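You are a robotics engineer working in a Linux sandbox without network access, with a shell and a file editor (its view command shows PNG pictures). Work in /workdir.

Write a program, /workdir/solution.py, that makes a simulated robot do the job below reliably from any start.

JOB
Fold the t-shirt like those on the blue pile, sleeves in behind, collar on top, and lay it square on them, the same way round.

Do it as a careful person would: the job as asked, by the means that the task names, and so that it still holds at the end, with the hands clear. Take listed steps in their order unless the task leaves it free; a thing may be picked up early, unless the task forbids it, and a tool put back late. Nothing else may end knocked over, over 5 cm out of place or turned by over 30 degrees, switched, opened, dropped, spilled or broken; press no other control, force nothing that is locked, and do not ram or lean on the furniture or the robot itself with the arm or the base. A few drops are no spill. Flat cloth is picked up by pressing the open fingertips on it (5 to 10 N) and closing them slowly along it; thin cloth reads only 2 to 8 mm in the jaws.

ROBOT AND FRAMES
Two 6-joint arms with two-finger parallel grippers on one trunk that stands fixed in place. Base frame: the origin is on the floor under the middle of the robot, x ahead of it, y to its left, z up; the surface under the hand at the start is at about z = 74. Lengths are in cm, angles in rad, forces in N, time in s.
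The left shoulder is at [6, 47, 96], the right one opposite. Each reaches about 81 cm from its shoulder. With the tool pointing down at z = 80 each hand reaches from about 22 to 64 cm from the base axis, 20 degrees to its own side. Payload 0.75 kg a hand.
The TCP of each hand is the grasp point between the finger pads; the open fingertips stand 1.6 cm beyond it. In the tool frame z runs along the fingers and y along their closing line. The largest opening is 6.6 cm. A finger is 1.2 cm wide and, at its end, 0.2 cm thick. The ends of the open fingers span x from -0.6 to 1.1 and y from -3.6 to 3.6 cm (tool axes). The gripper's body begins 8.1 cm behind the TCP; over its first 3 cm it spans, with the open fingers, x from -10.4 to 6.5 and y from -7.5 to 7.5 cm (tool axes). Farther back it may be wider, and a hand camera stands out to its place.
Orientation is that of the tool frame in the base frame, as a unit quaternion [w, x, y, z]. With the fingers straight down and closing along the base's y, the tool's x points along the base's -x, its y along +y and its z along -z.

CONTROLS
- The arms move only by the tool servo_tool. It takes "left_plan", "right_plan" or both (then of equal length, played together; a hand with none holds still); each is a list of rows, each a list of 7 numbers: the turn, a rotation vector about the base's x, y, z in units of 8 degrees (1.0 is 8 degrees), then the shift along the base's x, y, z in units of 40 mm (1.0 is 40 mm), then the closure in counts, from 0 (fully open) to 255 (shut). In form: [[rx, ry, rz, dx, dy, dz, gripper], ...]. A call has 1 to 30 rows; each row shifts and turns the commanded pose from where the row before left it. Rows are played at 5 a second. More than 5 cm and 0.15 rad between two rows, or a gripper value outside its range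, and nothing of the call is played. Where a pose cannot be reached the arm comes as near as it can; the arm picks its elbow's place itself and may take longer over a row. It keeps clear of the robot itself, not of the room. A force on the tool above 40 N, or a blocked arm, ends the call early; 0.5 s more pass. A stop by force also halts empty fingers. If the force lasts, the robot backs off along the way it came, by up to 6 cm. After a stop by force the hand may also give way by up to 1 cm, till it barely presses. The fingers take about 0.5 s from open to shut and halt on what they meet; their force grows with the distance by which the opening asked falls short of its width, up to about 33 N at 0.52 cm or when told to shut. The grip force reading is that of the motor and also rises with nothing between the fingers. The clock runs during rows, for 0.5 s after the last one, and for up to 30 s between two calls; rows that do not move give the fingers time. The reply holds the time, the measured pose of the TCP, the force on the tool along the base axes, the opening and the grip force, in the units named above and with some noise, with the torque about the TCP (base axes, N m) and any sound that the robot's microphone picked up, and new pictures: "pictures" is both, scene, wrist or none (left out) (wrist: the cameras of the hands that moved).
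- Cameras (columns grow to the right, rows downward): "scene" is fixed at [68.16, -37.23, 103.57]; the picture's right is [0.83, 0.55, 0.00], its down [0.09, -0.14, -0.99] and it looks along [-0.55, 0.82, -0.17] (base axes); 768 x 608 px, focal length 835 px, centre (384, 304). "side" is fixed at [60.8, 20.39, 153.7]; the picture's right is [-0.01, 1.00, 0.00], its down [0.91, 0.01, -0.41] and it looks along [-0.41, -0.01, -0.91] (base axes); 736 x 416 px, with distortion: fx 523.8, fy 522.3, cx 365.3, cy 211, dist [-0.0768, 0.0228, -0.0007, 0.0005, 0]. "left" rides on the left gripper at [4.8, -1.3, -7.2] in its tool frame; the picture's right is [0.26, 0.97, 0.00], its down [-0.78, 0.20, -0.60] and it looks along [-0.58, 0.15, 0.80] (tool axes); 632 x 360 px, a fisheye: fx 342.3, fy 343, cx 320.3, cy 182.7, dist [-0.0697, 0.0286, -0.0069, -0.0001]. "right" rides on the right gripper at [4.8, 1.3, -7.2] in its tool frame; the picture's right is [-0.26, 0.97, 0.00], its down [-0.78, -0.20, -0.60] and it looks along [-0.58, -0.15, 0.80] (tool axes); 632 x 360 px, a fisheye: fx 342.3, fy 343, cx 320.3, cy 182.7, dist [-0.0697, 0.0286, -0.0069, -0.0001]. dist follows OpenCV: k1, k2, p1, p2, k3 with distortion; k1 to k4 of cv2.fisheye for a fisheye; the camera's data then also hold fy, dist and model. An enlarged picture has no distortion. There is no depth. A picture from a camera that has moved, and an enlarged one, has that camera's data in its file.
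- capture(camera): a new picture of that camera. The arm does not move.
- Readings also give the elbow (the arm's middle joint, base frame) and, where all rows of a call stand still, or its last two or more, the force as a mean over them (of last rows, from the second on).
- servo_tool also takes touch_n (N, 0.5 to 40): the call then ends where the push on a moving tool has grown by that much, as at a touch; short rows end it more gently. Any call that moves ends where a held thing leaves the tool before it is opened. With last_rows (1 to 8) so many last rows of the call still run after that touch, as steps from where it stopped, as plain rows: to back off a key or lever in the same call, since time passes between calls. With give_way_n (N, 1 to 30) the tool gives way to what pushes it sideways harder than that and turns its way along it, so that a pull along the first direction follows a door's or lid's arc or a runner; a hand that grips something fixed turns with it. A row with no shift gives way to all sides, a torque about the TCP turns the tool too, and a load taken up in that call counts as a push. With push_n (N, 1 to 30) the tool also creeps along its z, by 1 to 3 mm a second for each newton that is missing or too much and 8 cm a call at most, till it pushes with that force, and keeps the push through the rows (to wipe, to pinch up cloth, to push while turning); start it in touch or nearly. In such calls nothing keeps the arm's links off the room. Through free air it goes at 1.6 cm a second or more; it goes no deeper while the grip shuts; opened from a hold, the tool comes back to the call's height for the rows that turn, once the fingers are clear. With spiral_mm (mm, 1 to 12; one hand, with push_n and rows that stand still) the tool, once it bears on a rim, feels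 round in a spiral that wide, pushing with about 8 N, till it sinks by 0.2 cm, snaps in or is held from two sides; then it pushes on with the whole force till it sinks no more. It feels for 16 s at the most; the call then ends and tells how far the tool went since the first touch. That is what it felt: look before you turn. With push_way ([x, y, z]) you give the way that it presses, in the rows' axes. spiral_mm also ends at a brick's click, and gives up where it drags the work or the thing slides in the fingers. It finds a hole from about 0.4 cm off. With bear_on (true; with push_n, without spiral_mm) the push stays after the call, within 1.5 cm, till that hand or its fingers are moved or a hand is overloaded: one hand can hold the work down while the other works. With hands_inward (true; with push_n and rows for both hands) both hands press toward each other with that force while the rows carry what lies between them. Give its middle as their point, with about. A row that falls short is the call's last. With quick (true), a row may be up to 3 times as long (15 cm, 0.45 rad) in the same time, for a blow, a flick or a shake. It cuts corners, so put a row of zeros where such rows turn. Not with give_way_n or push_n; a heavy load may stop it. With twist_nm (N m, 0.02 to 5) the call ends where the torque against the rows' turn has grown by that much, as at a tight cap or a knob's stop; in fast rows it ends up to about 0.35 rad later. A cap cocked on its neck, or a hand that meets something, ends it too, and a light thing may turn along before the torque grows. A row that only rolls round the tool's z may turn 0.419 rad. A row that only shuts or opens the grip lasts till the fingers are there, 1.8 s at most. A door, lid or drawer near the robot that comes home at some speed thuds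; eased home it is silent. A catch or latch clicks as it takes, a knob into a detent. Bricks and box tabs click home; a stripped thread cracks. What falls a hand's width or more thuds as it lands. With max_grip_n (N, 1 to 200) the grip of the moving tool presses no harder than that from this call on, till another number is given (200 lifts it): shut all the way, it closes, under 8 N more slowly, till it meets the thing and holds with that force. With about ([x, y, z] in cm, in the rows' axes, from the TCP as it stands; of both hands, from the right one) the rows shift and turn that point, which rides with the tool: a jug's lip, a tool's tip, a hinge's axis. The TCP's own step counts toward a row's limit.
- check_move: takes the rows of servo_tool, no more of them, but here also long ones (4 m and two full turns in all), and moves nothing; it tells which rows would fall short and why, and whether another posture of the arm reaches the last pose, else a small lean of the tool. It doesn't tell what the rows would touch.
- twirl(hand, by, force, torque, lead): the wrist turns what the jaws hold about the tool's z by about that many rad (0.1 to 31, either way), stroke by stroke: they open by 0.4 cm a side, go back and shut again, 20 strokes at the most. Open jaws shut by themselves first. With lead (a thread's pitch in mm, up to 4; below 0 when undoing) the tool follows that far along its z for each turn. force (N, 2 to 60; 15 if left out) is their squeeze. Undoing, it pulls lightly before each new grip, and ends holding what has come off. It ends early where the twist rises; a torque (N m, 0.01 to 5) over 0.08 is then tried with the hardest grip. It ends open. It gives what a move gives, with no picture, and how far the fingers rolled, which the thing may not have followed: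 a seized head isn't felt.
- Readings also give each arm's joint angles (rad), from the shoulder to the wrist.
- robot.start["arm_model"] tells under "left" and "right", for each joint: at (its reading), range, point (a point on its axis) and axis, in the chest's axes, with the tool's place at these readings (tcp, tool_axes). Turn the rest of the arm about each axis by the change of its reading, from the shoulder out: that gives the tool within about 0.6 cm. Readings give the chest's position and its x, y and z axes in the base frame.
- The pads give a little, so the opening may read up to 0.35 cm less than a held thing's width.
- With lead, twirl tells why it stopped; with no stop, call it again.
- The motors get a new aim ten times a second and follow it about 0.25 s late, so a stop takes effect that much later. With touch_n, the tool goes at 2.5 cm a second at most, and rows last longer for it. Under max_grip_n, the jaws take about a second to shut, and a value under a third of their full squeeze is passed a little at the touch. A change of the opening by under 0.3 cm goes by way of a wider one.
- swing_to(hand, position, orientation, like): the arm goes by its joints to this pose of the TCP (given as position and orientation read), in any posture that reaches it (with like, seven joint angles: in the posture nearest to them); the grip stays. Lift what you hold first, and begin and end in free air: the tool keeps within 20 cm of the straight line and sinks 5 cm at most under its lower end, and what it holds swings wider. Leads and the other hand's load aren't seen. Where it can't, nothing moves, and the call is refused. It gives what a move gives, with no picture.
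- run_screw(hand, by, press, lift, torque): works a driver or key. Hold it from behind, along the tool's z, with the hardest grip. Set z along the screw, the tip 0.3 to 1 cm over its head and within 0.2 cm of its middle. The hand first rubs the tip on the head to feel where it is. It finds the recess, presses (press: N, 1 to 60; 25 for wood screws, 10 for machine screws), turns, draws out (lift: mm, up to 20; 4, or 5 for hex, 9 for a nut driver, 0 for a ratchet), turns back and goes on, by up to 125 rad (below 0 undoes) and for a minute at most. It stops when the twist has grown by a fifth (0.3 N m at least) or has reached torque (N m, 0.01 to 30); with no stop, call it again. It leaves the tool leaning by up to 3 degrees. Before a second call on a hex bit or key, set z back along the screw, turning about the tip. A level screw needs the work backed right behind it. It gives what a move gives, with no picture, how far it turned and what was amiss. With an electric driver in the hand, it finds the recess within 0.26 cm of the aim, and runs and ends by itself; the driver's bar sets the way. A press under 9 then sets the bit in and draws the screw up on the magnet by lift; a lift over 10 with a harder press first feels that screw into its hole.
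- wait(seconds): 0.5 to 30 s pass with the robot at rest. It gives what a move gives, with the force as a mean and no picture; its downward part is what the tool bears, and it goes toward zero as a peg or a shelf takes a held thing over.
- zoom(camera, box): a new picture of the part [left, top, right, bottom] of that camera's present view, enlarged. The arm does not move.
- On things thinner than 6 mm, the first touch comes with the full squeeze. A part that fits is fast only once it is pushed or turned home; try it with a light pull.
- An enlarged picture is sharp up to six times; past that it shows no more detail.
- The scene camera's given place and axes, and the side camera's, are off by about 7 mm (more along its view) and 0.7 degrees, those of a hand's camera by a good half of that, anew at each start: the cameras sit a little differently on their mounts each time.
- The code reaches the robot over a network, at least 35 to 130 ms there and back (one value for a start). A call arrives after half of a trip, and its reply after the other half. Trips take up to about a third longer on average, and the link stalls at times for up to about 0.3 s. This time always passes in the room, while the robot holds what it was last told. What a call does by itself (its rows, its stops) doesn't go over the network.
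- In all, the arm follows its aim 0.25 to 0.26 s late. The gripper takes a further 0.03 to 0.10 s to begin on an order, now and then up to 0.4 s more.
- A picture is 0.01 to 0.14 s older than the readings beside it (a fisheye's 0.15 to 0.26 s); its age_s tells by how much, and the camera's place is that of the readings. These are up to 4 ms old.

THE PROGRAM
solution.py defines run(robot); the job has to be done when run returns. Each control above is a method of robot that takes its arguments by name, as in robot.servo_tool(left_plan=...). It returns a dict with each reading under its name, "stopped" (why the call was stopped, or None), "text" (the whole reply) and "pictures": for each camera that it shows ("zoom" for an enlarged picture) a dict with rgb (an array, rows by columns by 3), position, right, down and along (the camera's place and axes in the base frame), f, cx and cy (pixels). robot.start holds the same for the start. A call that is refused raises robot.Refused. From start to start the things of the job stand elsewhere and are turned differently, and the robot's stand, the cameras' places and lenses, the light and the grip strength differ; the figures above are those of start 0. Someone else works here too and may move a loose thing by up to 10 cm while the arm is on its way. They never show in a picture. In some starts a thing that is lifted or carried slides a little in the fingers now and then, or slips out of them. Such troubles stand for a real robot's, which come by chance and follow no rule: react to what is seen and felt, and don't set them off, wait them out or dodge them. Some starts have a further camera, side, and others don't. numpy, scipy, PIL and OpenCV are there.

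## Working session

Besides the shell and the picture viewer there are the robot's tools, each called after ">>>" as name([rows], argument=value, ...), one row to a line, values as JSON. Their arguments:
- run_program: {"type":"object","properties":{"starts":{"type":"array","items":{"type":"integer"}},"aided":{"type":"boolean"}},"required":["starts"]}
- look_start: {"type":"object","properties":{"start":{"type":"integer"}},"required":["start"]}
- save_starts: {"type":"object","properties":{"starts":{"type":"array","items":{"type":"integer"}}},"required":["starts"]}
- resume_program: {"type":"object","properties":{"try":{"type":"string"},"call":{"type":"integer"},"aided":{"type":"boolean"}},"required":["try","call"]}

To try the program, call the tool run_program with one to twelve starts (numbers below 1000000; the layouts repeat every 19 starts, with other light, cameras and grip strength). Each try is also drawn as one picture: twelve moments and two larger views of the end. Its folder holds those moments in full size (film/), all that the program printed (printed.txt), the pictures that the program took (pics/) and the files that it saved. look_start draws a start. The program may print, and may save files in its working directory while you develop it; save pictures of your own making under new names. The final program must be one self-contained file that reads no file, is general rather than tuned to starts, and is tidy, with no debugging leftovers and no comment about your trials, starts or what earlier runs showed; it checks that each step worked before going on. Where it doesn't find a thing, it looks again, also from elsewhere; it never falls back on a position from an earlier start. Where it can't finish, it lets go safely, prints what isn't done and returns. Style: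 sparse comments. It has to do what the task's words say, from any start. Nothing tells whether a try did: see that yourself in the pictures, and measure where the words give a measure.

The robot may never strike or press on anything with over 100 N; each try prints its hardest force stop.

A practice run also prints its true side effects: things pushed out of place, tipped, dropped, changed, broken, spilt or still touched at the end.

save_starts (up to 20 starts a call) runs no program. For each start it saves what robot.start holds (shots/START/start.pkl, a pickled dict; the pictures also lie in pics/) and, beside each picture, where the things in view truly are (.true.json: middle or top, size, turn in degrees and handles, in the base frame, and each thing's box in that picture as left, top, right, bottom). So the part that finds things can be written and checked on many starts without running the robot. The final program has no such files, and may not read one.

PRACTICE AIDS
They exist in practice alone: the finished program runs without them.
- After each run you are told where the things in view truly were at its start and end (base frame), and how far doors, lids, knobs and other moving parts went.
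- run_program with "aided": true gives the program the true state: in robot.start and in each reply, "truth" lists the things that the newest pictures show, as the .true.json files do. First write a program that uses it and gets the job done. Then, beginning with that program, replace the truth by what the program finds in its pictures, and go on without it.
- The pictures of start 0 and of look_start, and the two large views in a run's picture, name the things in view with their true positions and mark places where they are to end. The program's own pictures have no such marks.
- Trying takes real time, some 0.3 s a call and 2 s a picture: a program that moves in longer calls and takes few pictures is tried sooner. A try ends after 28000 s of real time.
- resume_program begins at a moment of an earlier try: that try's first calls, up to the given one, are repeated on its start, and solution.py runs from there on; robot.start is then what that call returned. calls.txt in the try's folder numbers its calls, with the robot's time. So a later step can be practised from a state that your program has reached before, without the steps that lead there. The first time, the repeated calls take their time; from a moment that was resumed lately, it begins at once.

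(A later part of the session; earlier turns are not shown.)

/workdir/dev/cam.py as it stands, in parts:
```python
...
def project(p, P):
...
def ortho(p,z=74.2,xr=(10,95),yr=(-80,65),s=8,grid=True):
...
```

View /workdir/runs/003_start16/film.png

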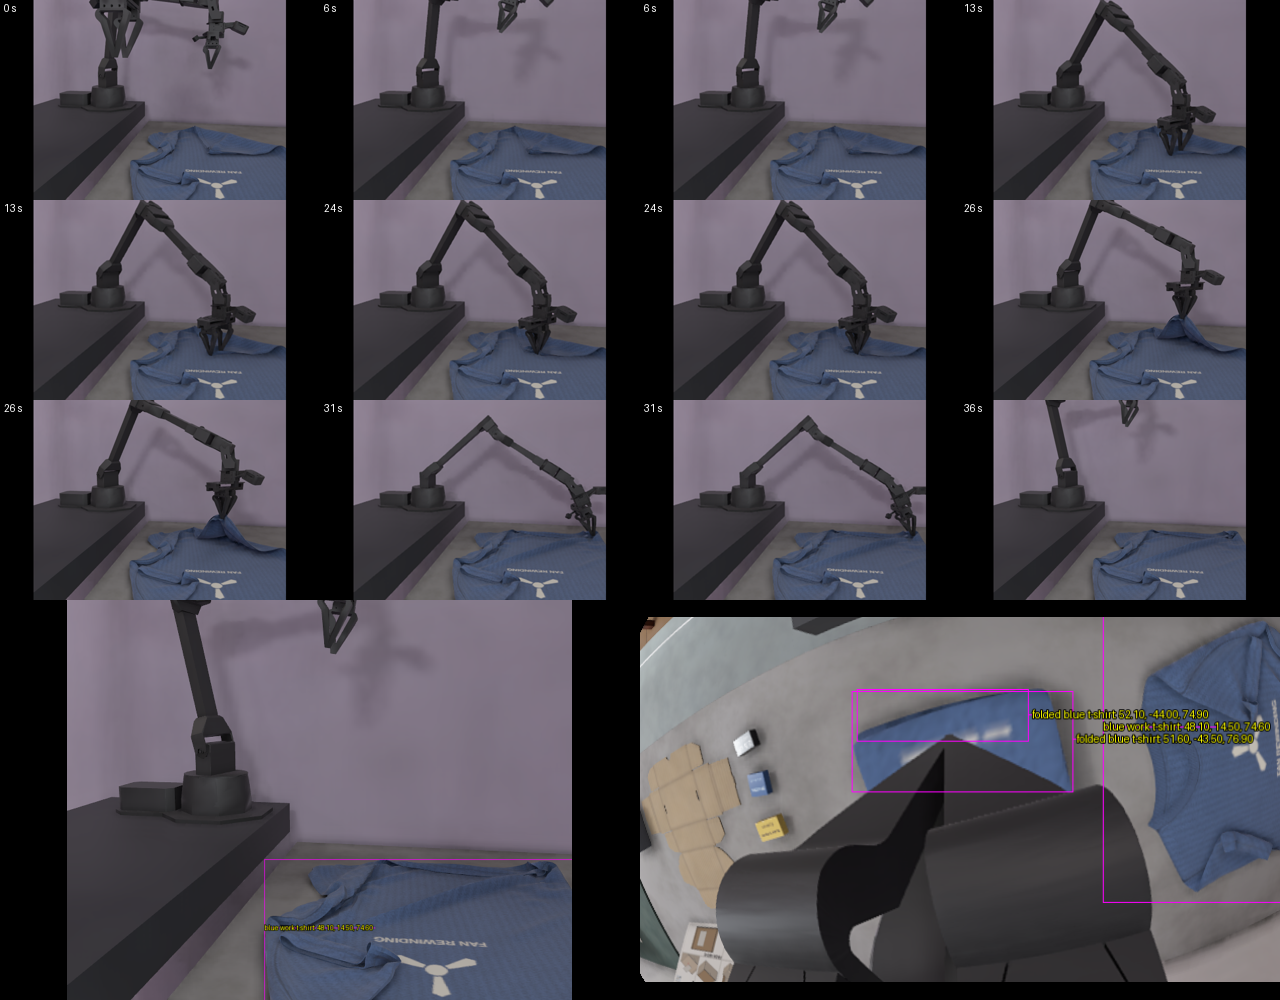

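```bash
cd /workdir; ls -l --time-style=full-iso runs/003_start16/pics/*.png | awk '{print $7,$9}' | head -3; python3 -c "
import cv2,numpy as np
d='runs/003_start16/pics/'
n=['005_right','009_left','012_left','015_left','019_left','021_left','022_side','025_side','029_side']
ims=[cv2.resize(cv2.imread(d+k+'.png'),(632,360)) for k in n]
cv2.imwrite('pics/o.png',np.vstack([np.hstack(ims[i*3:i*3+3]) for i in range(3)]))
"
```

```text
00:00:00.000000000 runs/003_start16/pics/000_left.png
00:00:00.000000000 runs/003_start16/pics/000_right.png
00:00:00.000000000 runs/003_start16/pics/000_scene.png
```

View /workdir/pics/o.png

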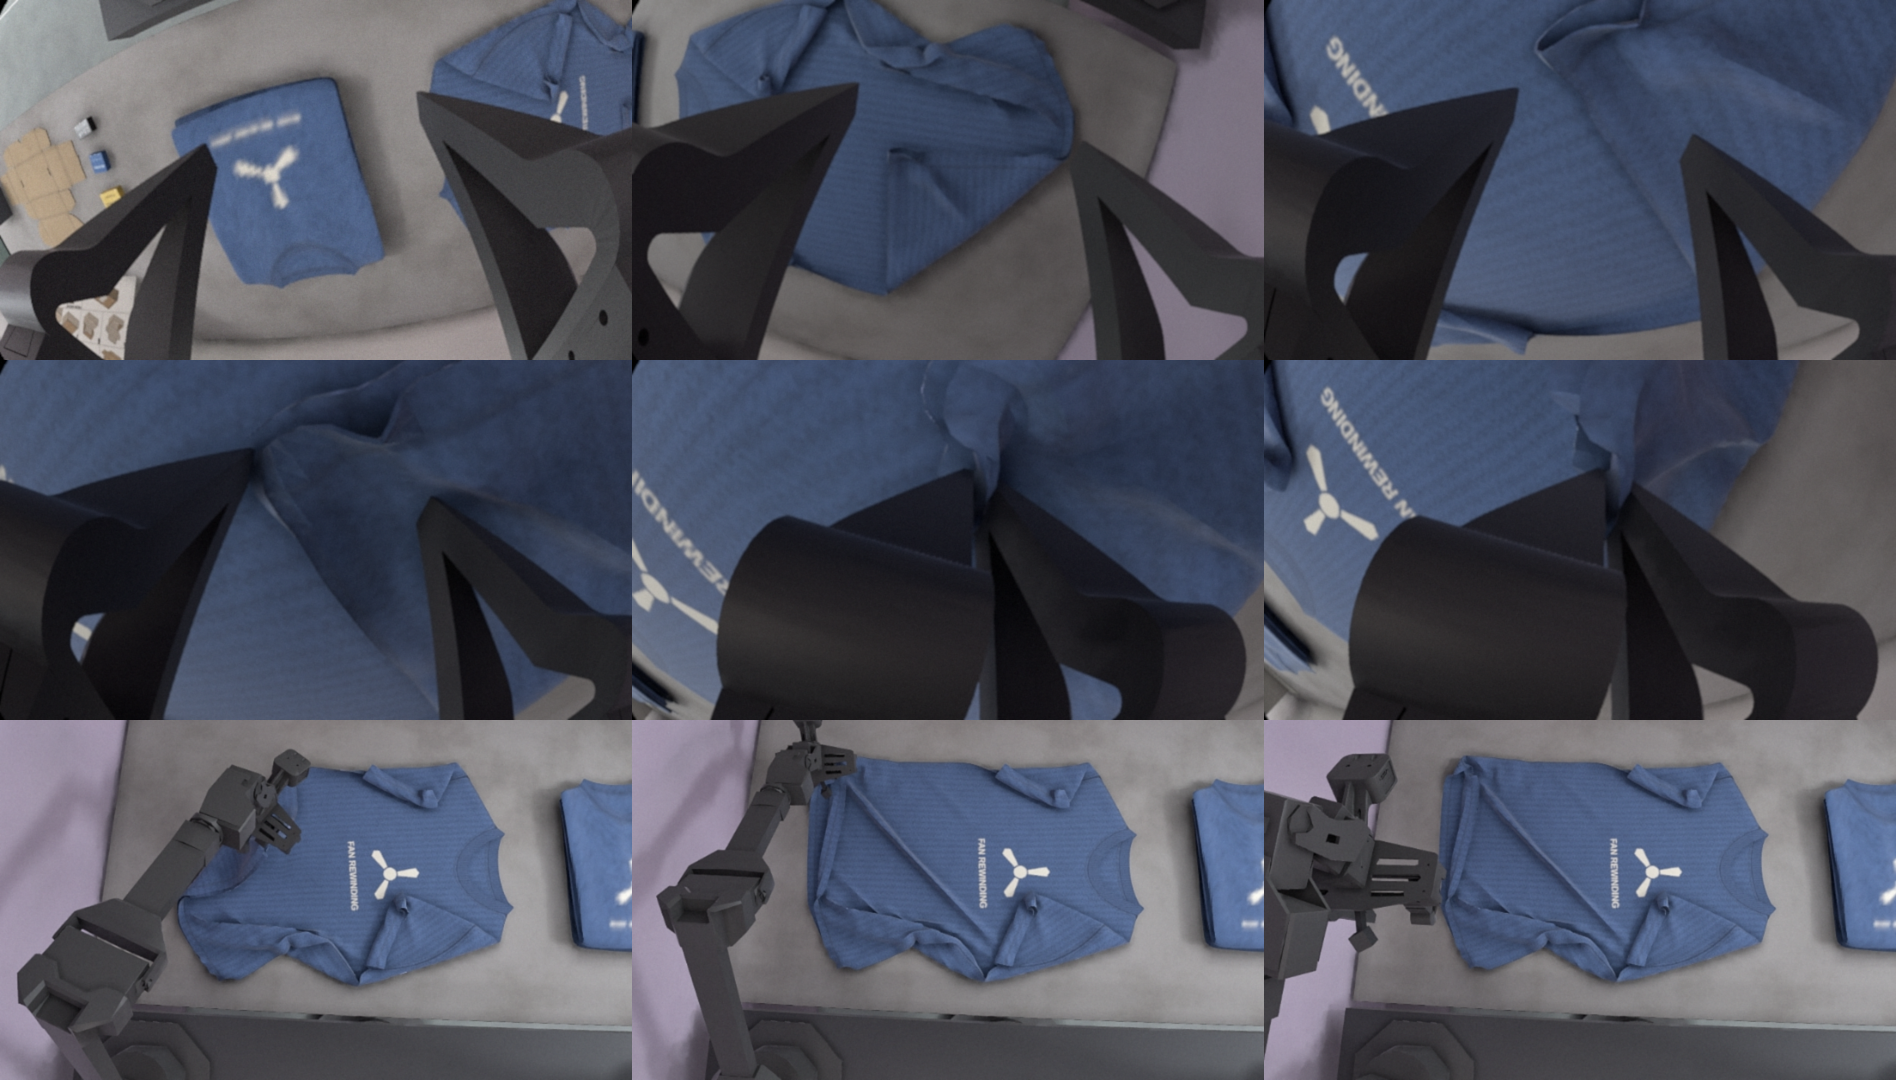

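```bash
cd /workdir; cat > dev/canon.py <<'E'
import sys; sys.path.insert(0,'dev')
from cam import *
import pickle,json
def truth(s): return [t for t in json.load(open(f'shots/{s}/pics/000_side.true.json'))['things'] if 'work' in t['name']][0]
def pts(t): return np.array([c[:2] for c in t['own_corners']]+[t['neck'][:2],t['centre'][:2]])@[1,1j]
ref=pts(truth(16))
a=np.exp(1j*np.radians(float(sys.argv[1])))
ref=(ref-ref[4])/a
print(np.round(ref,1))
S=14; U,V=np.meshgrid(np.arange(30,-30,-1/S),np.arange(70,-8,-1/S),indexing='ij')
ims=[]
for s in range(19):
    q=pts(truth(s)); r=np.sum((q-q.mean())*np.conj(ref-ref.mean())); r/=abs(r); o=q.mean()-r*ref.mean()
    print(s,np.round(o,1),round(np.degrees(np.angle(r)),1),np.abs(o+r*ref-q).max().round(2))
    W=o+r*(U+1j*V)
    p=pickle.load(open(f'shots/{s}/start.pkl','rb'))['pictures']['side']
    uv=project(p,np.stack([W.real,W.imag,U*0+74.5],-1)).astype(np.float32)
    ims.append(cv2.remap(np.ascontiguousarray(p['rgb'][:,:,::-1]),uv[...,0]-.5,uv[...,1]-.5,cv2.INTER_CUBIC))
A=np.array(ims).astype(np.float32)
w=((A.max(-1)>85)).astype(np.float32)[...,None]
m=((A*w).sum(0)/(w.sum(0)+1e-3)).astype(np.uint8)
out=[]
for im in (m,ims[16]):
    im=np.clip(im*1.4,0,255).astype(np.uint8)
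    for u in range(-30,31,5):
        cv2.putText(im,str(u),(0,int((30-u)*S)),0,0.4,(0,255,255),1)
        for v in range(-5,71,5):
            cv2.drawMarker(im,(int((70-v)*S),int((30-u)*S)),(0,255,255),0,4)
            if u==30: cv2.putText(im,str(v),(int((70-v)*S),12),0,0.4,(0,255,255),1)
    for c in ref: cv2.circle(im,(int((70-c.imag)*S),int((30-c.real)*S)),4,(0,0,255),-1)
    out.append(im)
cv2.imwrite('pics/o.png',cv2.resize(np.hstack(out),None,fx=.85,fy=.85,interpolation=cv2.INTER_AREA))
E
python3 dev/canon.py 5
```

```text
[  0.3+40.7j -18.5+56.5j  -5. +20.4j  14.6+11.9j   0.  +0.j    0.5+30.j ]
0 (42.9-10.5j) -7.0 0.06
1 (51.8-16.8j) 1.3 0.06
2 (48.6-15.9j) 3.6 0.05
3 (54.6-17.9j) 6.1 0.06
4 (40.9-12.8j) -0.6 0.08
5 (43.3-18.3j) -7.7 0.07
6 (49.1-20j) -1.7 0.08
7 (41-17.5j) -9.7 0.05
8 (50.3-17.4j) 2.4 0.05
9 (42.7-13.8j) -7.2 0.07
10 (43.9-19.3j) 0.3 0.08
11 (42.2-16.3j) -4.0 0.05
12 (41.3-16j) -10.8 0.05
13 (46.6-16.3j) 3.6 0.05
14 (45-15.7j) -6.8 0.07
15 (50.6-16.9j) 6.3 0.07
16 (48.5-16.4j) 5.0 0.0
17 (41.5-15j) -10.8 0.05
18 (48.5-14j) 2.5 0.03
```

View /workdir/pics/o.png

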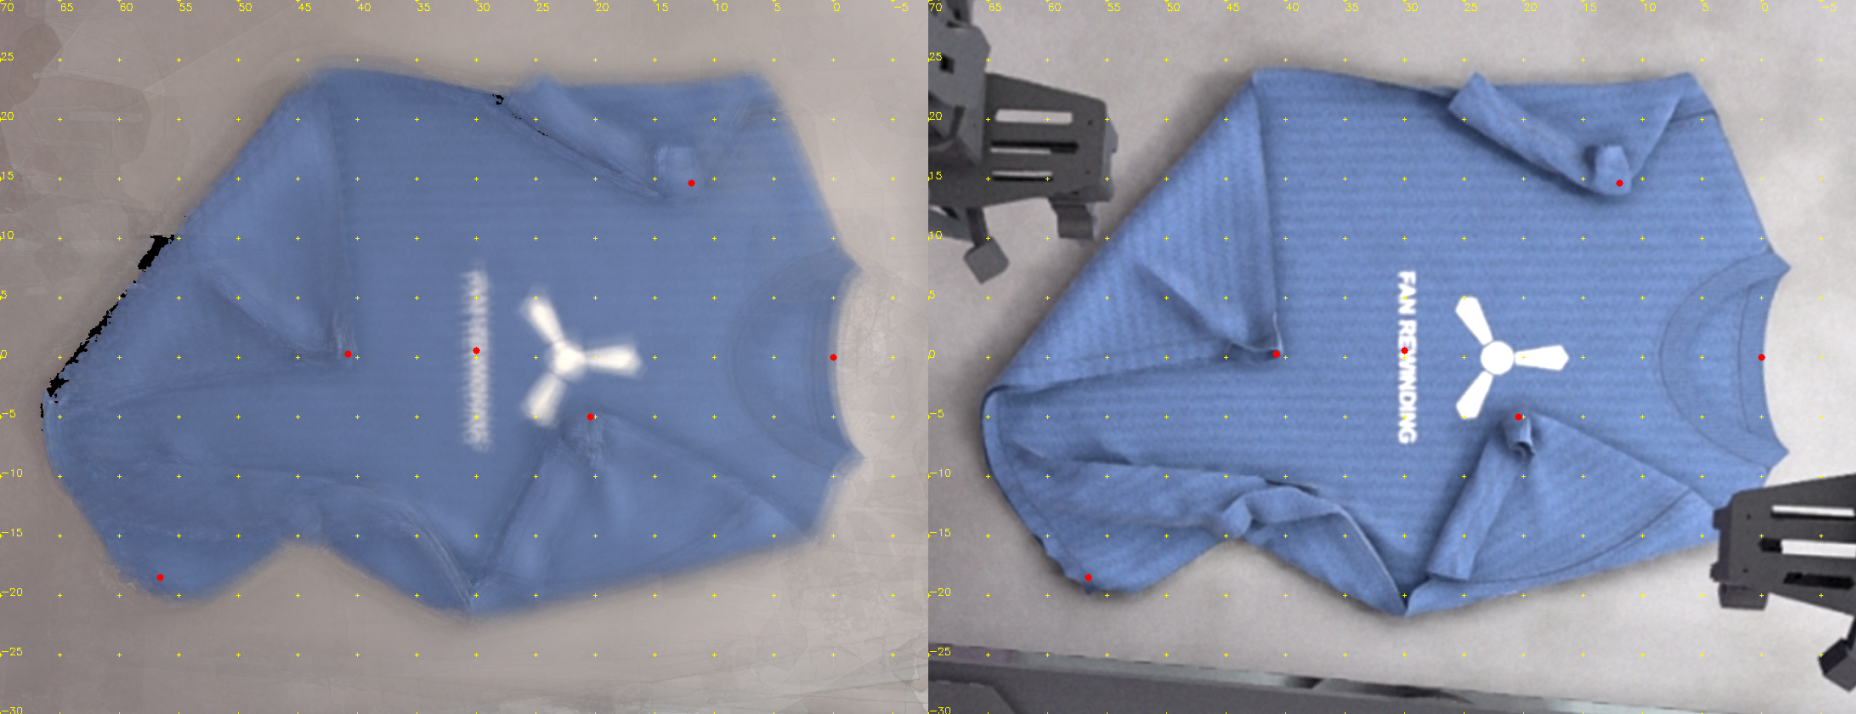

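```bash
cd /workdir; cat > dev/lib0.py <<'E'
import pickle, time
import numpy as np, cv2
from scipy.spatial.transform import Rotation as Rot
HANDS=('left','right')
SH={'left':np.array([6,47,96.]),'right':np.array([6,-47,96.])}
DOWN=Rot.from_matrix(np.diag([-1.,1,-1]))
TZ=74.0
def quat(q): return Rot.from_quat([q[1],q[2],q[3],q[0]])
def tool(yaw=0,tilt=0,az=None):
    az=yaw if az is None else az
    return Rot.from_euler('ZYZ',[az,-tilt,yaw-az],degrees=True)*DOWN
def azim(h,p): return np.degrees(np.arctan2(p[1]-SH[h][1],p[0]-SH[h][0]))
def reaches(h,tip,R,lim=59.3):
    d=np.array(tip)-21.6*R.apply([0,0,1])-SH[h]; D=np.linalg.norm(d)
    if D>lim: return False
    return np.arctan2(np.hypot(d[0],d[1]),d[2])-np.arccos((30.58**2+D*D-900)/(2*30.58*D))<1.39
def lean(h,tip,yaw,lo=0,az=None):
    for t in np.arange(lo,91,2.):
        if reaches(h,tip,tool(yaw,t,az)): return tool(yaw,t,az)
    print('UNREACHABLE',h,np.round(tip,1),yaw)
    return tool(yaw,50,az)
def P(c,h=0): return np.array([c.real,c.imag,TZ+h])
def gv(cm): return 255*(1-cm/6.6)
REF=np.array([0.3+40.7j,-18.5+56.5j,-5+20.4j,14.6+11.9j,0,0.5+30j])
def shirt_frame(truth):
    t=[t for t in truth if 'work' in t['name']][0]
    q=np.array([c[:2] for c in t['own_corners']]+[t['neck'][:2],t['centre'][:2]])@[1,1j]
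    r=np.sum((q-q.mean())*np.conj(REF-REF.mean())); r/=abs(r)
    return q.mean()-r*REF.mean(),r
class Rig:
    def __init__(s,robot):
        s.r=robot; s.last=robot.start; s.log=[]; s.n=0
        s.R={h:quat(s.last[h+'_orientation']) for h in HANDS}
        s.p={h:s.pos(h) for h in HANDS}
        s.g={h:(255 if s.last[h+'_opening']<1.5 else max(0,gv(s.last[h+'_opening']))) for h in HANDS}
        s.t0=time.time(); print('wall',s.t0%10000)
    def pos(s,h): return np.array(s.last[h+'_position'],float)+quat(s.last[h+'_orientation']).apply([0,0,1.6])
    def show(s,tag,hands=HANDS):
        o=s.last
        for h in hands:
            e=(quat(o[h+'_orientation'])*s.R[h].inv()).as_rotvec(degrees=True)
            print(f"{s.n} {tag} t={o['clock']:.1f}/{time.time()-s.t0:.0f} {h[0]} p={np.round(s.pos(h),1)} err={np.round(s.pos(h)-s.p[h],1)} rot={np.linalg.norm(e):.1f} F={o[h+'_contact_force']} op={o[h+'_opening']} {(o['stopped'] or '')[:100]}")
    def call(s,tag,**kw):
        s.last=s.r.servo_tool(**kw); s.n+=1
        s.show(tag,[h for h in HANDS if h+'_plan' in kw]); return s.last
    def move(s,tag='',step=3.,hold=0,rows_n=None,**goals):
        kw={k:goals.pop(k) for k in list(goals) if k not in HANDS}
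        goals={h:(g if isinstance(g,list) else [g]) for h,g in goals.items()}
        rows={h:[] for h in goals}
        for i in range(len(next(iter(goals.values())))):
            seg={}; n=rows_n[i] if rows_n else 1
            for h in goals:
                p,R,g=goals[h][i]
                p=s.p[h] if p is None else np.array(p,float); R=s.R[h] if R is None else R; g=s.g[h] if g is None else g
                rv=(R*s.R[h].inv()).as_rotvec(degrees=True)
                d=p-R.apply([0,0,1.6])-s.p[h]+s.R[h].apply([0,0,1.6])
                n=max(n,int(np.ceil(np.linalg.norm(d)/step)),int(np.ceil(np.linalg.norm(rv)/(24 if kw.get('quick') else 8.4))))
                seg[h]=(d,rv,s.g[h],g); s.p[h],s.R[h],s.g[h]=p,R,g
            for h,(d,rv,g0,g1) in seg.items():
                rows[h]+=[[*map(float,rv/8/n),*map(float,d/4/n),float(np.clip(g0+(g1-g0)*(k+1)/n,0,255))] for k in range(n)]
        for h in rows: rows[h]+=[[0,0,0,0,0,0,float(s.g[h])]]*hold
        N=len(next(iter(rows.values())))
        for a in range(0,N,30):
            s.call(tag,**{h+'_plan':rows[h][a:a+30] for h in rows},**kw)
        return s.last
    def snap(s,tag,*cams):
        for c in cams:
            o=s.r.capture(camera=c); s.n+=1
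            s.log.append(dict(tag=tag,cam=c,pic=o['pictures'][c],truth=o.get('truth'),read={k:v for k,v in s.last.items() if k not in('pictures','text')}))
            if c==cams[0]:
                for t in o.get('truth') or []:
                    if 'work' in t['name']: print('  T',tag,t['own_corners'],'neck',t['neck'],'top',t['top_z'],t['lies_open'])
        pickle.dump(s.log,open('log.pkl','wb'))
E
cat > dev/e2.py <<'E'
def run(robot):
    g=Rig(robot)
    o,r=shirt_frame(robot.start['truth']); a=np.degrees(np.angle(r))
    W=lambda c,h=0:P(o+r*c,h)
    if o.real<44:
        for k,(x,y,z,t) in enumerate([(30,25,112,0),(38,25,112,10),(40,30,118,25)]):
            g.move('v',step=4.8,left=([x,y,z],tool(-15,t),0),right=([x,-y,z],tool(15,t),0))
            g.snap('v%d'%k,'left','right')
        return
    pl=0.2+49.5j; pr=14+4.2j
    Rl=tool(a-82); Rr=lean('right',W(pr+2.3j,-1.5),a)
    g.move('over',step=4.8,left=(W(pl,6),Rl,gv(5)),right=(W(pr,5),Rr,gv(5)))
    g.snap('over','left','right')
    g.move('down',step=1.8,hold=1,left=(W(pl,-1.2),None,None),right=(W(pr,-1.5),None,None))
    g.snap('down','left','right')
    g.move('close',rows_n=[6],hold=2,left=(W(pl-.6,-1.2),None,255),right=(W(pr+2.3j,-1.5),None,255))
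    g.snap('close','left','right')
    pr+=2.3j
    g.move('unflop',left=[(W(pl+1+1j,7),None,None),(W(7+56j,10),tool(a-40,5),None),(W(14+63j,6),lean('left',W(14+63j,6),a,10),None)],right=[(W(pr,1),None,None),(W(pr,3),None,None),(W(pr,6),None,None)])
    g.snap('unflop','side','scene')
    yr=-13; L=57.5
    def both(x,h,lo=15):
        l=[x,yr+L,TZ+h]; q=[x,yr,TZ+h]
        return (l,lean('left',l,0,lo),None),(q,lean('right',q,0,lo,az=20),None)
    def path(tag,pts,**kw):
        w=[both(*p) for p in pts]
        g.move(tag,left=[k[0] for k in w],right=[k[1] for k in w],**kw)
    path('lift',[(58,25,25),(54,42,35)],step=4)
    g.snap('lift','side','scene')
    path('lift2',[(52,51,45)])
    g.snap('lift2','side','scene')
    path('near',[(41,39,30),(30,29,20)])
    g.snap('near','side','scene')
    path('far',[(44,15,20)])
    g.snap('far1','side','scene')
    path('far',[(53,5,20),(58.5,2,25)])
    g.snap('far2','side','scene')
    g.move('open',rows_n=[3],left=(g.p['left']+[0,1.5,0],None,gv(4)),right=(g.p['right']+[0,-1.5,0],None,gv(4)),hold=1)
    g.move('away',step=4.8,left=[(g.p['left']+[-2,2,7],None,0),([30,38,112],tool(-15,5),0)],right=[(g.p['right']+[-2,-2,7],None,0),([30,-20,112],tool(15,5),0)])
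    g.snap('end','side','scene','left','right')
E
cat dev/lib0.py dev/e2.py > solution.py
cat > dev/sheet.py <<'E'
import sys,pickle,cv2,numpy as np,glob
sys.path.insert(0,'dev')
from cam import *
d=glob.glob(f'runs/{int(sys.argv[1]):03d}_*')[0]
cams=sys.argv[2].split(','); tags=sys.argv[3].split(',') if len(sys.argv)>3 and sys.argv[3]!='-' else None
cols=int(sys.argv[4]) if len(sys.argv)>4 else 4; w=int(sys.argv[5]) if len(sys.argv)>5 else 400
ims=[]
for e in pickle.load(open(d+'/log.pkl','rb')):
    if e['cam'] in cams and (tags is None or e['tag'] in tags):
        im=e['pic']['rgb'][:,:,::-1]
        if e['cam'] in('left','right'): im=im[::-1,::-1]
        im=cv2.resize(np.clip(im*1.25,0,255).astype(np.uint8),(w,int(w*.62)),interpolation=cv2.INTER_AREA)
        cv2.putText(im,e['tag']+' '+e['cam'],(4,16),0,.55,(0,255,255),1); ims.append(im)
while len(ims)%cols: ims.append(ims[0]*0)
cv2.imwrite(sys.argv[6] if len(sys.argv)>6 else 'pics/o.png',np.vstack([np.hstack(ims[i:i+cols]) for i in range(0,len(ims),cols)]))
E
```

```text
(no output)
```

>>> run_program(starts=[18,7], aided=true)

```text
start 18: the program ran to its end; ended at 28 s after 33 calls; force stops 0; side effects: none; picture: runs/004_start18/film.png
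truly, at the start (base frame, cm): blue work t-shirt middle [47.7, 16.0, 74.7], its own corners (two of the hem, then the upper outer ends) [[47.0, 26.7, 76.7], [27.5, 41.7, 74.2], [42.6, 6.2, 77.1], [62.6, -1.5, 76.2]], the middle of its top edge [48.5, -14.0, 74.2], 67% lying open
truly, at the end (base frame, cm): blue work t-shirt middle [46.1, 17.1, 75.1], its own corners (two of the hem, then the upper outer ends) [[58.1, 41.7, 74.2], [35.4, 44.2, 74.2], [36.5, 11.9, 74.1], [41.3, -6.7, 74.1]], the middle of its top edge [45.1, -9.1, 76.1], 43% lying open; folded blue t-shirt middle [43.3, -40.7, 76.9], turned -88.0 degrees
65
10 unflop t=10.9/251 l p=[59.  46.2 79.8] err=[-0.7 -3.4 -0.2] rot=3.8 F=[-5.9, -7.3, 0.7] op=0.63 
10 unflop t=10.9/251 r p=[60.1 -4.9 78.4] err=[-2.1  2.  -1.6] rot=3.2 F=[5.2, 9.4, -4.1] op=0.36 
  T unflop [[63.7, 45.6, 75.2], [36.6, 43.8, 74.2], [51.9, 17.5, 77.0], [61.4, 2.2, 77.6]] neck [50.4, -3.4, 74.2] top 82.3 0.47
13 lift t=14.0/334 l p=[ 54.1  41.6 114.8] err=[ 0.1 -2.9 -1.2] rot=4.2 F=[3.4, -7.8, -1.7] op=0.66 
13 lift t=14.0/334 r p=[ 52.9 -10.1 114.1] err=[-1.1  2.9 -1.9] rot=4.1 F=[2.6, 9.7, -2.2] op=0.36 
  T lift [[54.3, 45.8, 111.1], [48.8, 42.2, 88.0], [50.0, 12.6, 75.8], [55.6, -4.7, 92.6]] neck [48.5, -8.3, 105.0] top 117.7 0.15
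16 lift2 t=15.7/379 l p=[ 52.7  41.7 123.8] err=[ 0.7 -2.8 -1.2] rot=4.4 F=[2.1, -7.3, -1.3] op=0.66 
16 lift2 t=15.7/379 r p=[ 51.2 -10.1 123.1] err=[-0.8  2.9 -1.9] rot=4.1 F=[5.6, 13.1, 3.0] op=0.36 
  T lift2 [[53.0, 46.0, 120.0], [49.0, 43.1, 96.8], [47.4, 12.8, 84.6], [54.4, -4.9, 102.0]] neck [47.6, -8.2, 113.5] top 126.7 0.16
19 near t=18.7/466 l p=[ 29.9  42.7 103.4] err=[-0.1 -1.8  0.4] rot=3.6 F=[2.5, -12.0, 0.3] op=0.66 
19 near t=18.7/466 r p=[ 29.  -11.6 103. ] err=[-1.   1.4 -0. ] rot=2.0 F=[3.4, 17.7, 0.4] op=0.36 
  T near [[29.8, 46.9, 98.5], [22.5, 43.7, 77.2], [36.6, 12.2, 74.1], [29.6, -5.2, 80.9]] neck [24.0, -8.5, 94.5] top 105.8 0.17
22 far t=20.8/520 l p=[43.3 42.  89.3] err=[-0.7 -2.5  0.3] rot=3.3 F=[-4.2, -9.5, -0.4] op=0.63 
22 far t=20.8/520 r p=[ 41.9 -11.2  89.6] err=[-2.1  1.8  0.6] rot=2.7 F=[-2.6, 5.9, 0.2] op=0.36 
  T far1 [[43.6, 46.6, 84.5], [28.8, 43.2, 74.2], [36.6, 12.2, 74.1], [39.4, -5.8, 74.1]] neck [38.3, -8.7, 80.9] top 91.6 0.27
25 far t=23.7/592 l p=[57.5 41.4 76. ] err=[-1.  -3.1  0. ] rot=3.3 F=[-6.0, -6.8, 2.9] op=0.42 
25 far t=23.7/592 r p=[ 56.2 -10.3  76.3] err=[-2.3  2.7  0.3] rot=2.9 F=[-6.1, 2.9, 2.4] op=0.36 
  T far2 [[57.4, 44.9, 74.2], [34.6, 44.1, 74.2], [36.6, 12.2, 74.1], [41.3, -5.8, 74.1]] neck [45.4, -7.4, 76.4] top 79.8 0.41
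28 open t=25.3/628 l p=[58. 46. 76.] err=[-0.5 -0.  -0. ] rot=0.4 F=[-1.4, -1.2, 1.4] op=3.99 
28 open t=25.3/628 r p=[ 57.6 -14.8  74.6] err=[-0.9 -0.3 -1.4] rot=1.3 F=[7.5, 5.3, -3.8] op=3.96 
29 away t=28.0/649 l p=[ 30.2  38.1 111.8] err=[ 0.2  0.1 -0.2] rot=0.5 F=[0.4, 0.2, -0.8] op=6.57 
29 away t=28.0/649 r p=[ 30.2 -20.  111.7] err=[ 0.2 -0.  -0.3] rot=0.9 F=[0.0, -0.1, -2.9] op=6.6 
  T end [[58.1, 41.7, 74.2], [35.4, 44.2, 74.2], [36.5, 11.9, 74.1], [41.3, -6.7, 74.1]] neck [45.1, -9.1, 76.1] top 79.5 0.43

start 7: the program ran to its end; ended at 4 s after 9 calls; force stops 0; side effects: none; picture: runs/004_start7/film.png
truly, at the start (base frame, cm): blue work t-shirt middle [46.6, 12.0, 74.7], its own corners (two of the hem, then the upper outer ends) [[48.1, 22.6, 76.7], [32.3, 41.4, 74.2], [39.5, 3.5, 77.1], [57.4, -8.2, 76.2]], the middle of its top edge [41.0, -17.5, 74.2], 67% lying open
truly, at the end (base frame, cm): blue work t-shirt middle [46.6, 12.0, 74.7], its own corners (two of the hem, then the upper outer ends) [[48.1, 22.6, 76.7], [32.3, 41.4, 74.2], [39.5, 3.5, 77.1], [57.4, -8.2, 76.2]], the middle of its top edge [41.0, -17.5, 74.2], 67% lying open
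wall 6169.795525789261
1 v t=1.6/2 l p=[ 30.4  25.  111.1] err=[ 0.4 -0.  -0.9] rot=1.2 F=[0.8, -1.3, -2.5] op=6.61 
1 v t=1.6/2 r p=[ 30.3 -24.7 112.5] err=[0.3 0.3 0.5] rot=0.6 F=[3.7, 4.0, 2.9] op=6.61 
  T v0 [[48.1, 22.6, 76.7], [32.3, 41.4, 74.2], [39.5, 3.5, 77.1], [57.4, -8.2, 76.2]] neck [41.0, -17.5, 74.2] top 77.8 0.67
4 v t=2.6/7 l p=[ 37.5  24.9 111.9] err=[-0.5 -0.1 -0.1] rot=0.7 F=[-3.5, 2.1, -2.9] op=6.61 
4 v t=2.6/7 r p=[ 37.5 -25.2 112.3] err=[-0.5 -0.2  0.3] rot=1.1 F=[-4.2, -2.7, -3.0] op=6.61 
  T v1 [[48.1, 22.6, 76.7], [32.3, 41.4, 74.2], [39.5, 3.5, 77.1], [57.4, -8.2, 76.2]] neck [41.0, -17.5, 74.2] top 77.8 0.67
7 v t=3.9/14 l p=[ 40.2  29.4 117.5] err=[ 0.2 -0.6 -0.5] rot=1.0 F=[4.3, -2.7, 3.5] op=6.61 
7 v t=3.9/14 r p=[ 40.  -29.7 118.3] err=[0.  0.3 0.3] rot=1.3 F=[5.1, 3.3, 4.3] op=6.61 
  T v2 [[48.1, 22.6, 76.7], [32.3, 41.4, 74.2], [39.5, 3.5, 77.1], [57.4, -8.2, 76.2]] neck [41.0, -17.5, 74.2] top 77.8 0.67
```

```bash
cd /workdir; ls runs; grep -h wall runs/00[45]*/printed.txt
```

```text
002_start1
003_start16
004_start18
004_start7
wall 6169.793677806854
wall 6169.795525789261
```

```bash
cd /workdir; head -12 runs/004_start18/printed.txt; sed -i "s#^d=glob.*#d='runs/%03d_start%s'%(int(sys.argv[1].split('_')[0]),sys.argv[1].split('_',1)[1])#" dev/sheet.py; python3 dev/sheet.py 4_18 side,scene - 4 420; python3 dev/sheet.py 4_18 left,right over,down,close 2 500 pics/o2.png
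```

```text
wall 6169.793677806854
1 over t=3.1/5 l p=[46.1 35.6 80.3] err=[-0.4  0.1  0.3] rot=1.3 F=[-1.8, 0.7, 1.4] op=5.01 
1 over t=3.1/5 r p=[61.7 -9.6 78.9] err=[-0.6 -0.5 -0.1] rot=1.0 F=[-5.9, -4.8, 3.6] op=5.01 
  T over [[47.0, 26.7, 76.7], [27.5, 41.7, 74.2], [42.6, 6.2, 77.1], [62.6, -1.5, 76.2]] neck [48.5, -14.0, 74.2] top 77.8 0.67
4 down t=5.0/35 l p=[46.8 35.4 74.3] err=[ 0.3 -0.1  1.5] rot=1.1 F=[-8.6, 1.9, 20.7] op=4.95 
4 down t=5.0/35 r p=[62.6 -9.  74.9] err=[0.3 0.2 2.4] rot=2.7 F=[-6.7, -4.3, 16.7] op=5.01 
  T down [[47.2, 26.6, 76.6], [27.5, 41.7, 74.2], [42.7, 6.2, 77.2], [62.9, -1.0, 76.2]] neck [49.3, -13.6, 74.2] top 77.8 0.67
7 close t=7.4/113 l p=[47.2 35.5 74.3] err=[1.3 0.  1.5] rot=2.3 F=[6.5, -0.7, 16.3] op=0.66 
7 close t=7.4/113 r p=[63.4 -7.9 74.8] err=[ 1.2 -1.   2.3] rot=2.1 F=[-5.3, -6.7, 15.7] op=0.36 
  T close [[47.7, 26.5, 77.2], [27.5, 41.7, 74.2], [44.0, 5.8, 77.0], [63.8, -1.5, 76.1]] neck [50.8, -12.4, 74.2] top 77.8 0.65
10 unflop t=10.9/251 l p=[59.  46.2 79.8] err=[-0.7 -3.4 -0.2] rot=3.8 F=[-5.9, -7.3, 0.7] op=0.63 
10 unflop t=10.9/251 r p=[60.1 -4.9 78.4] err=[-2.1  2.  -1.6] rot=3.2 F=[5.2, 9.4, -4.1] op=0.36 
```

View /workdir/pics/o.png

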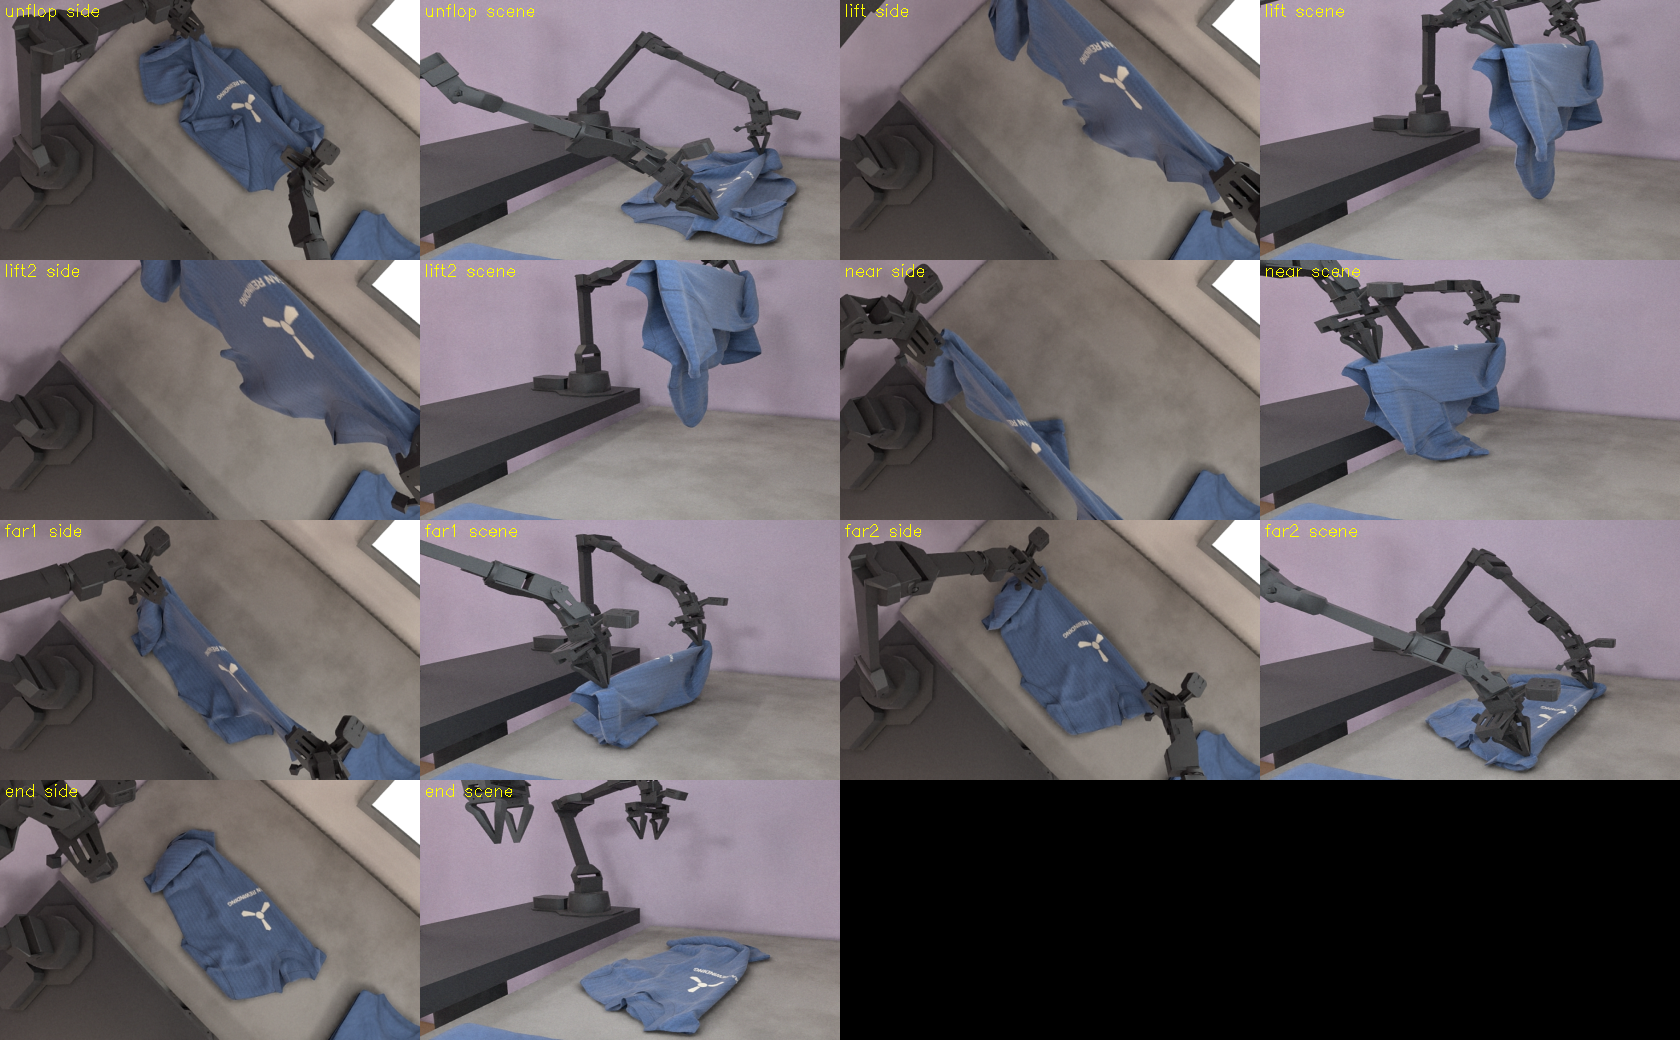

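View /workdir/pics/o2.png

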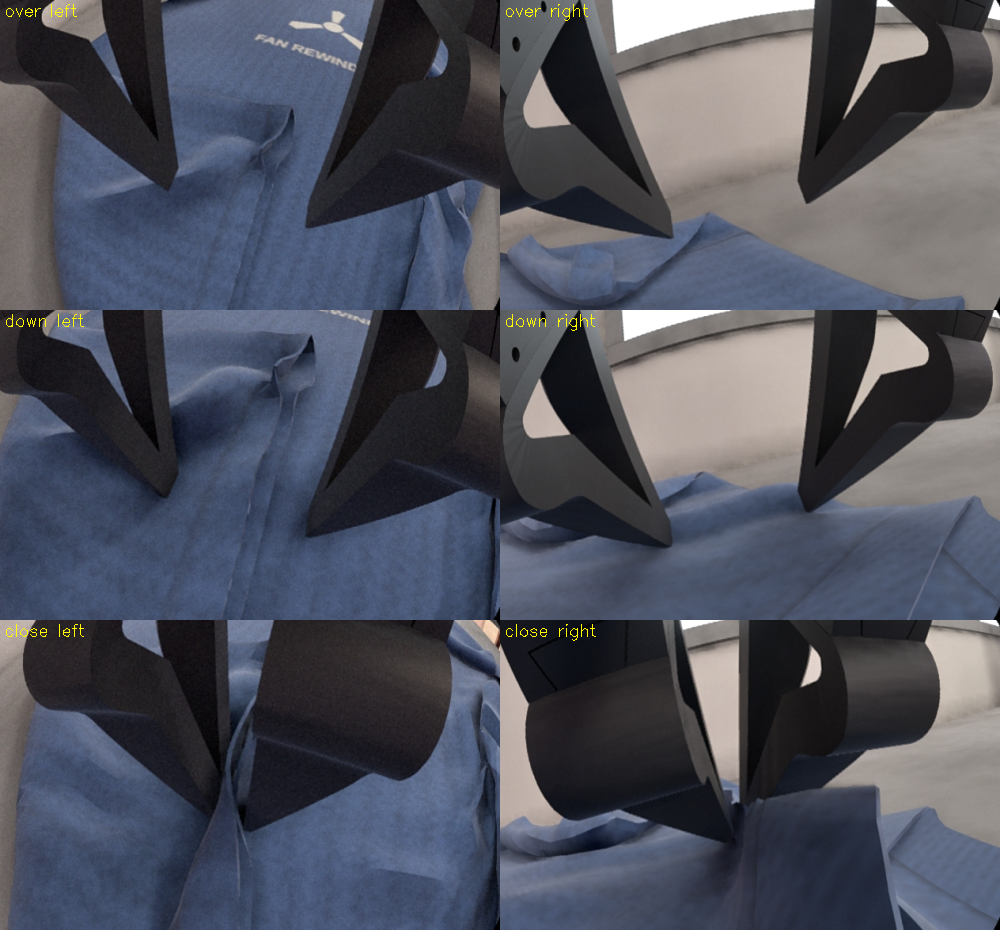

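```bash
cd /workdir; python3 -c "
import sys; sys.path.insert(0,'dev')
from cam import *
import pickle
L=pickle.load(open('runs/004_start7/log.pkl','rb'))
ims=[]
for e in (L[0],L[1],L[4],L[5]):
    ims.append(ortho(e['pic'],s=6,xr=(10,90),yr=(-70,70)))
def hp(im):
    g=np.log(im.astype(np.float32).mean(-1)+5)
    return cv2.cvtColor(np.clip(128+(cv2.GaussianBlur(g,(0,0),1.5)-cv2.GaussianBlur(g,(0,0),8))*2500,0,255).astype(np.uint8),8)
cv2.imwrite('pics/o.png',np.vstack([np.hstack(ims[:2]),np.hstack([hp(i) for i in ims[:2]]),np.hstack([hp(i) for i in ims[2:]])]))
"
```

```text
(no output)
```

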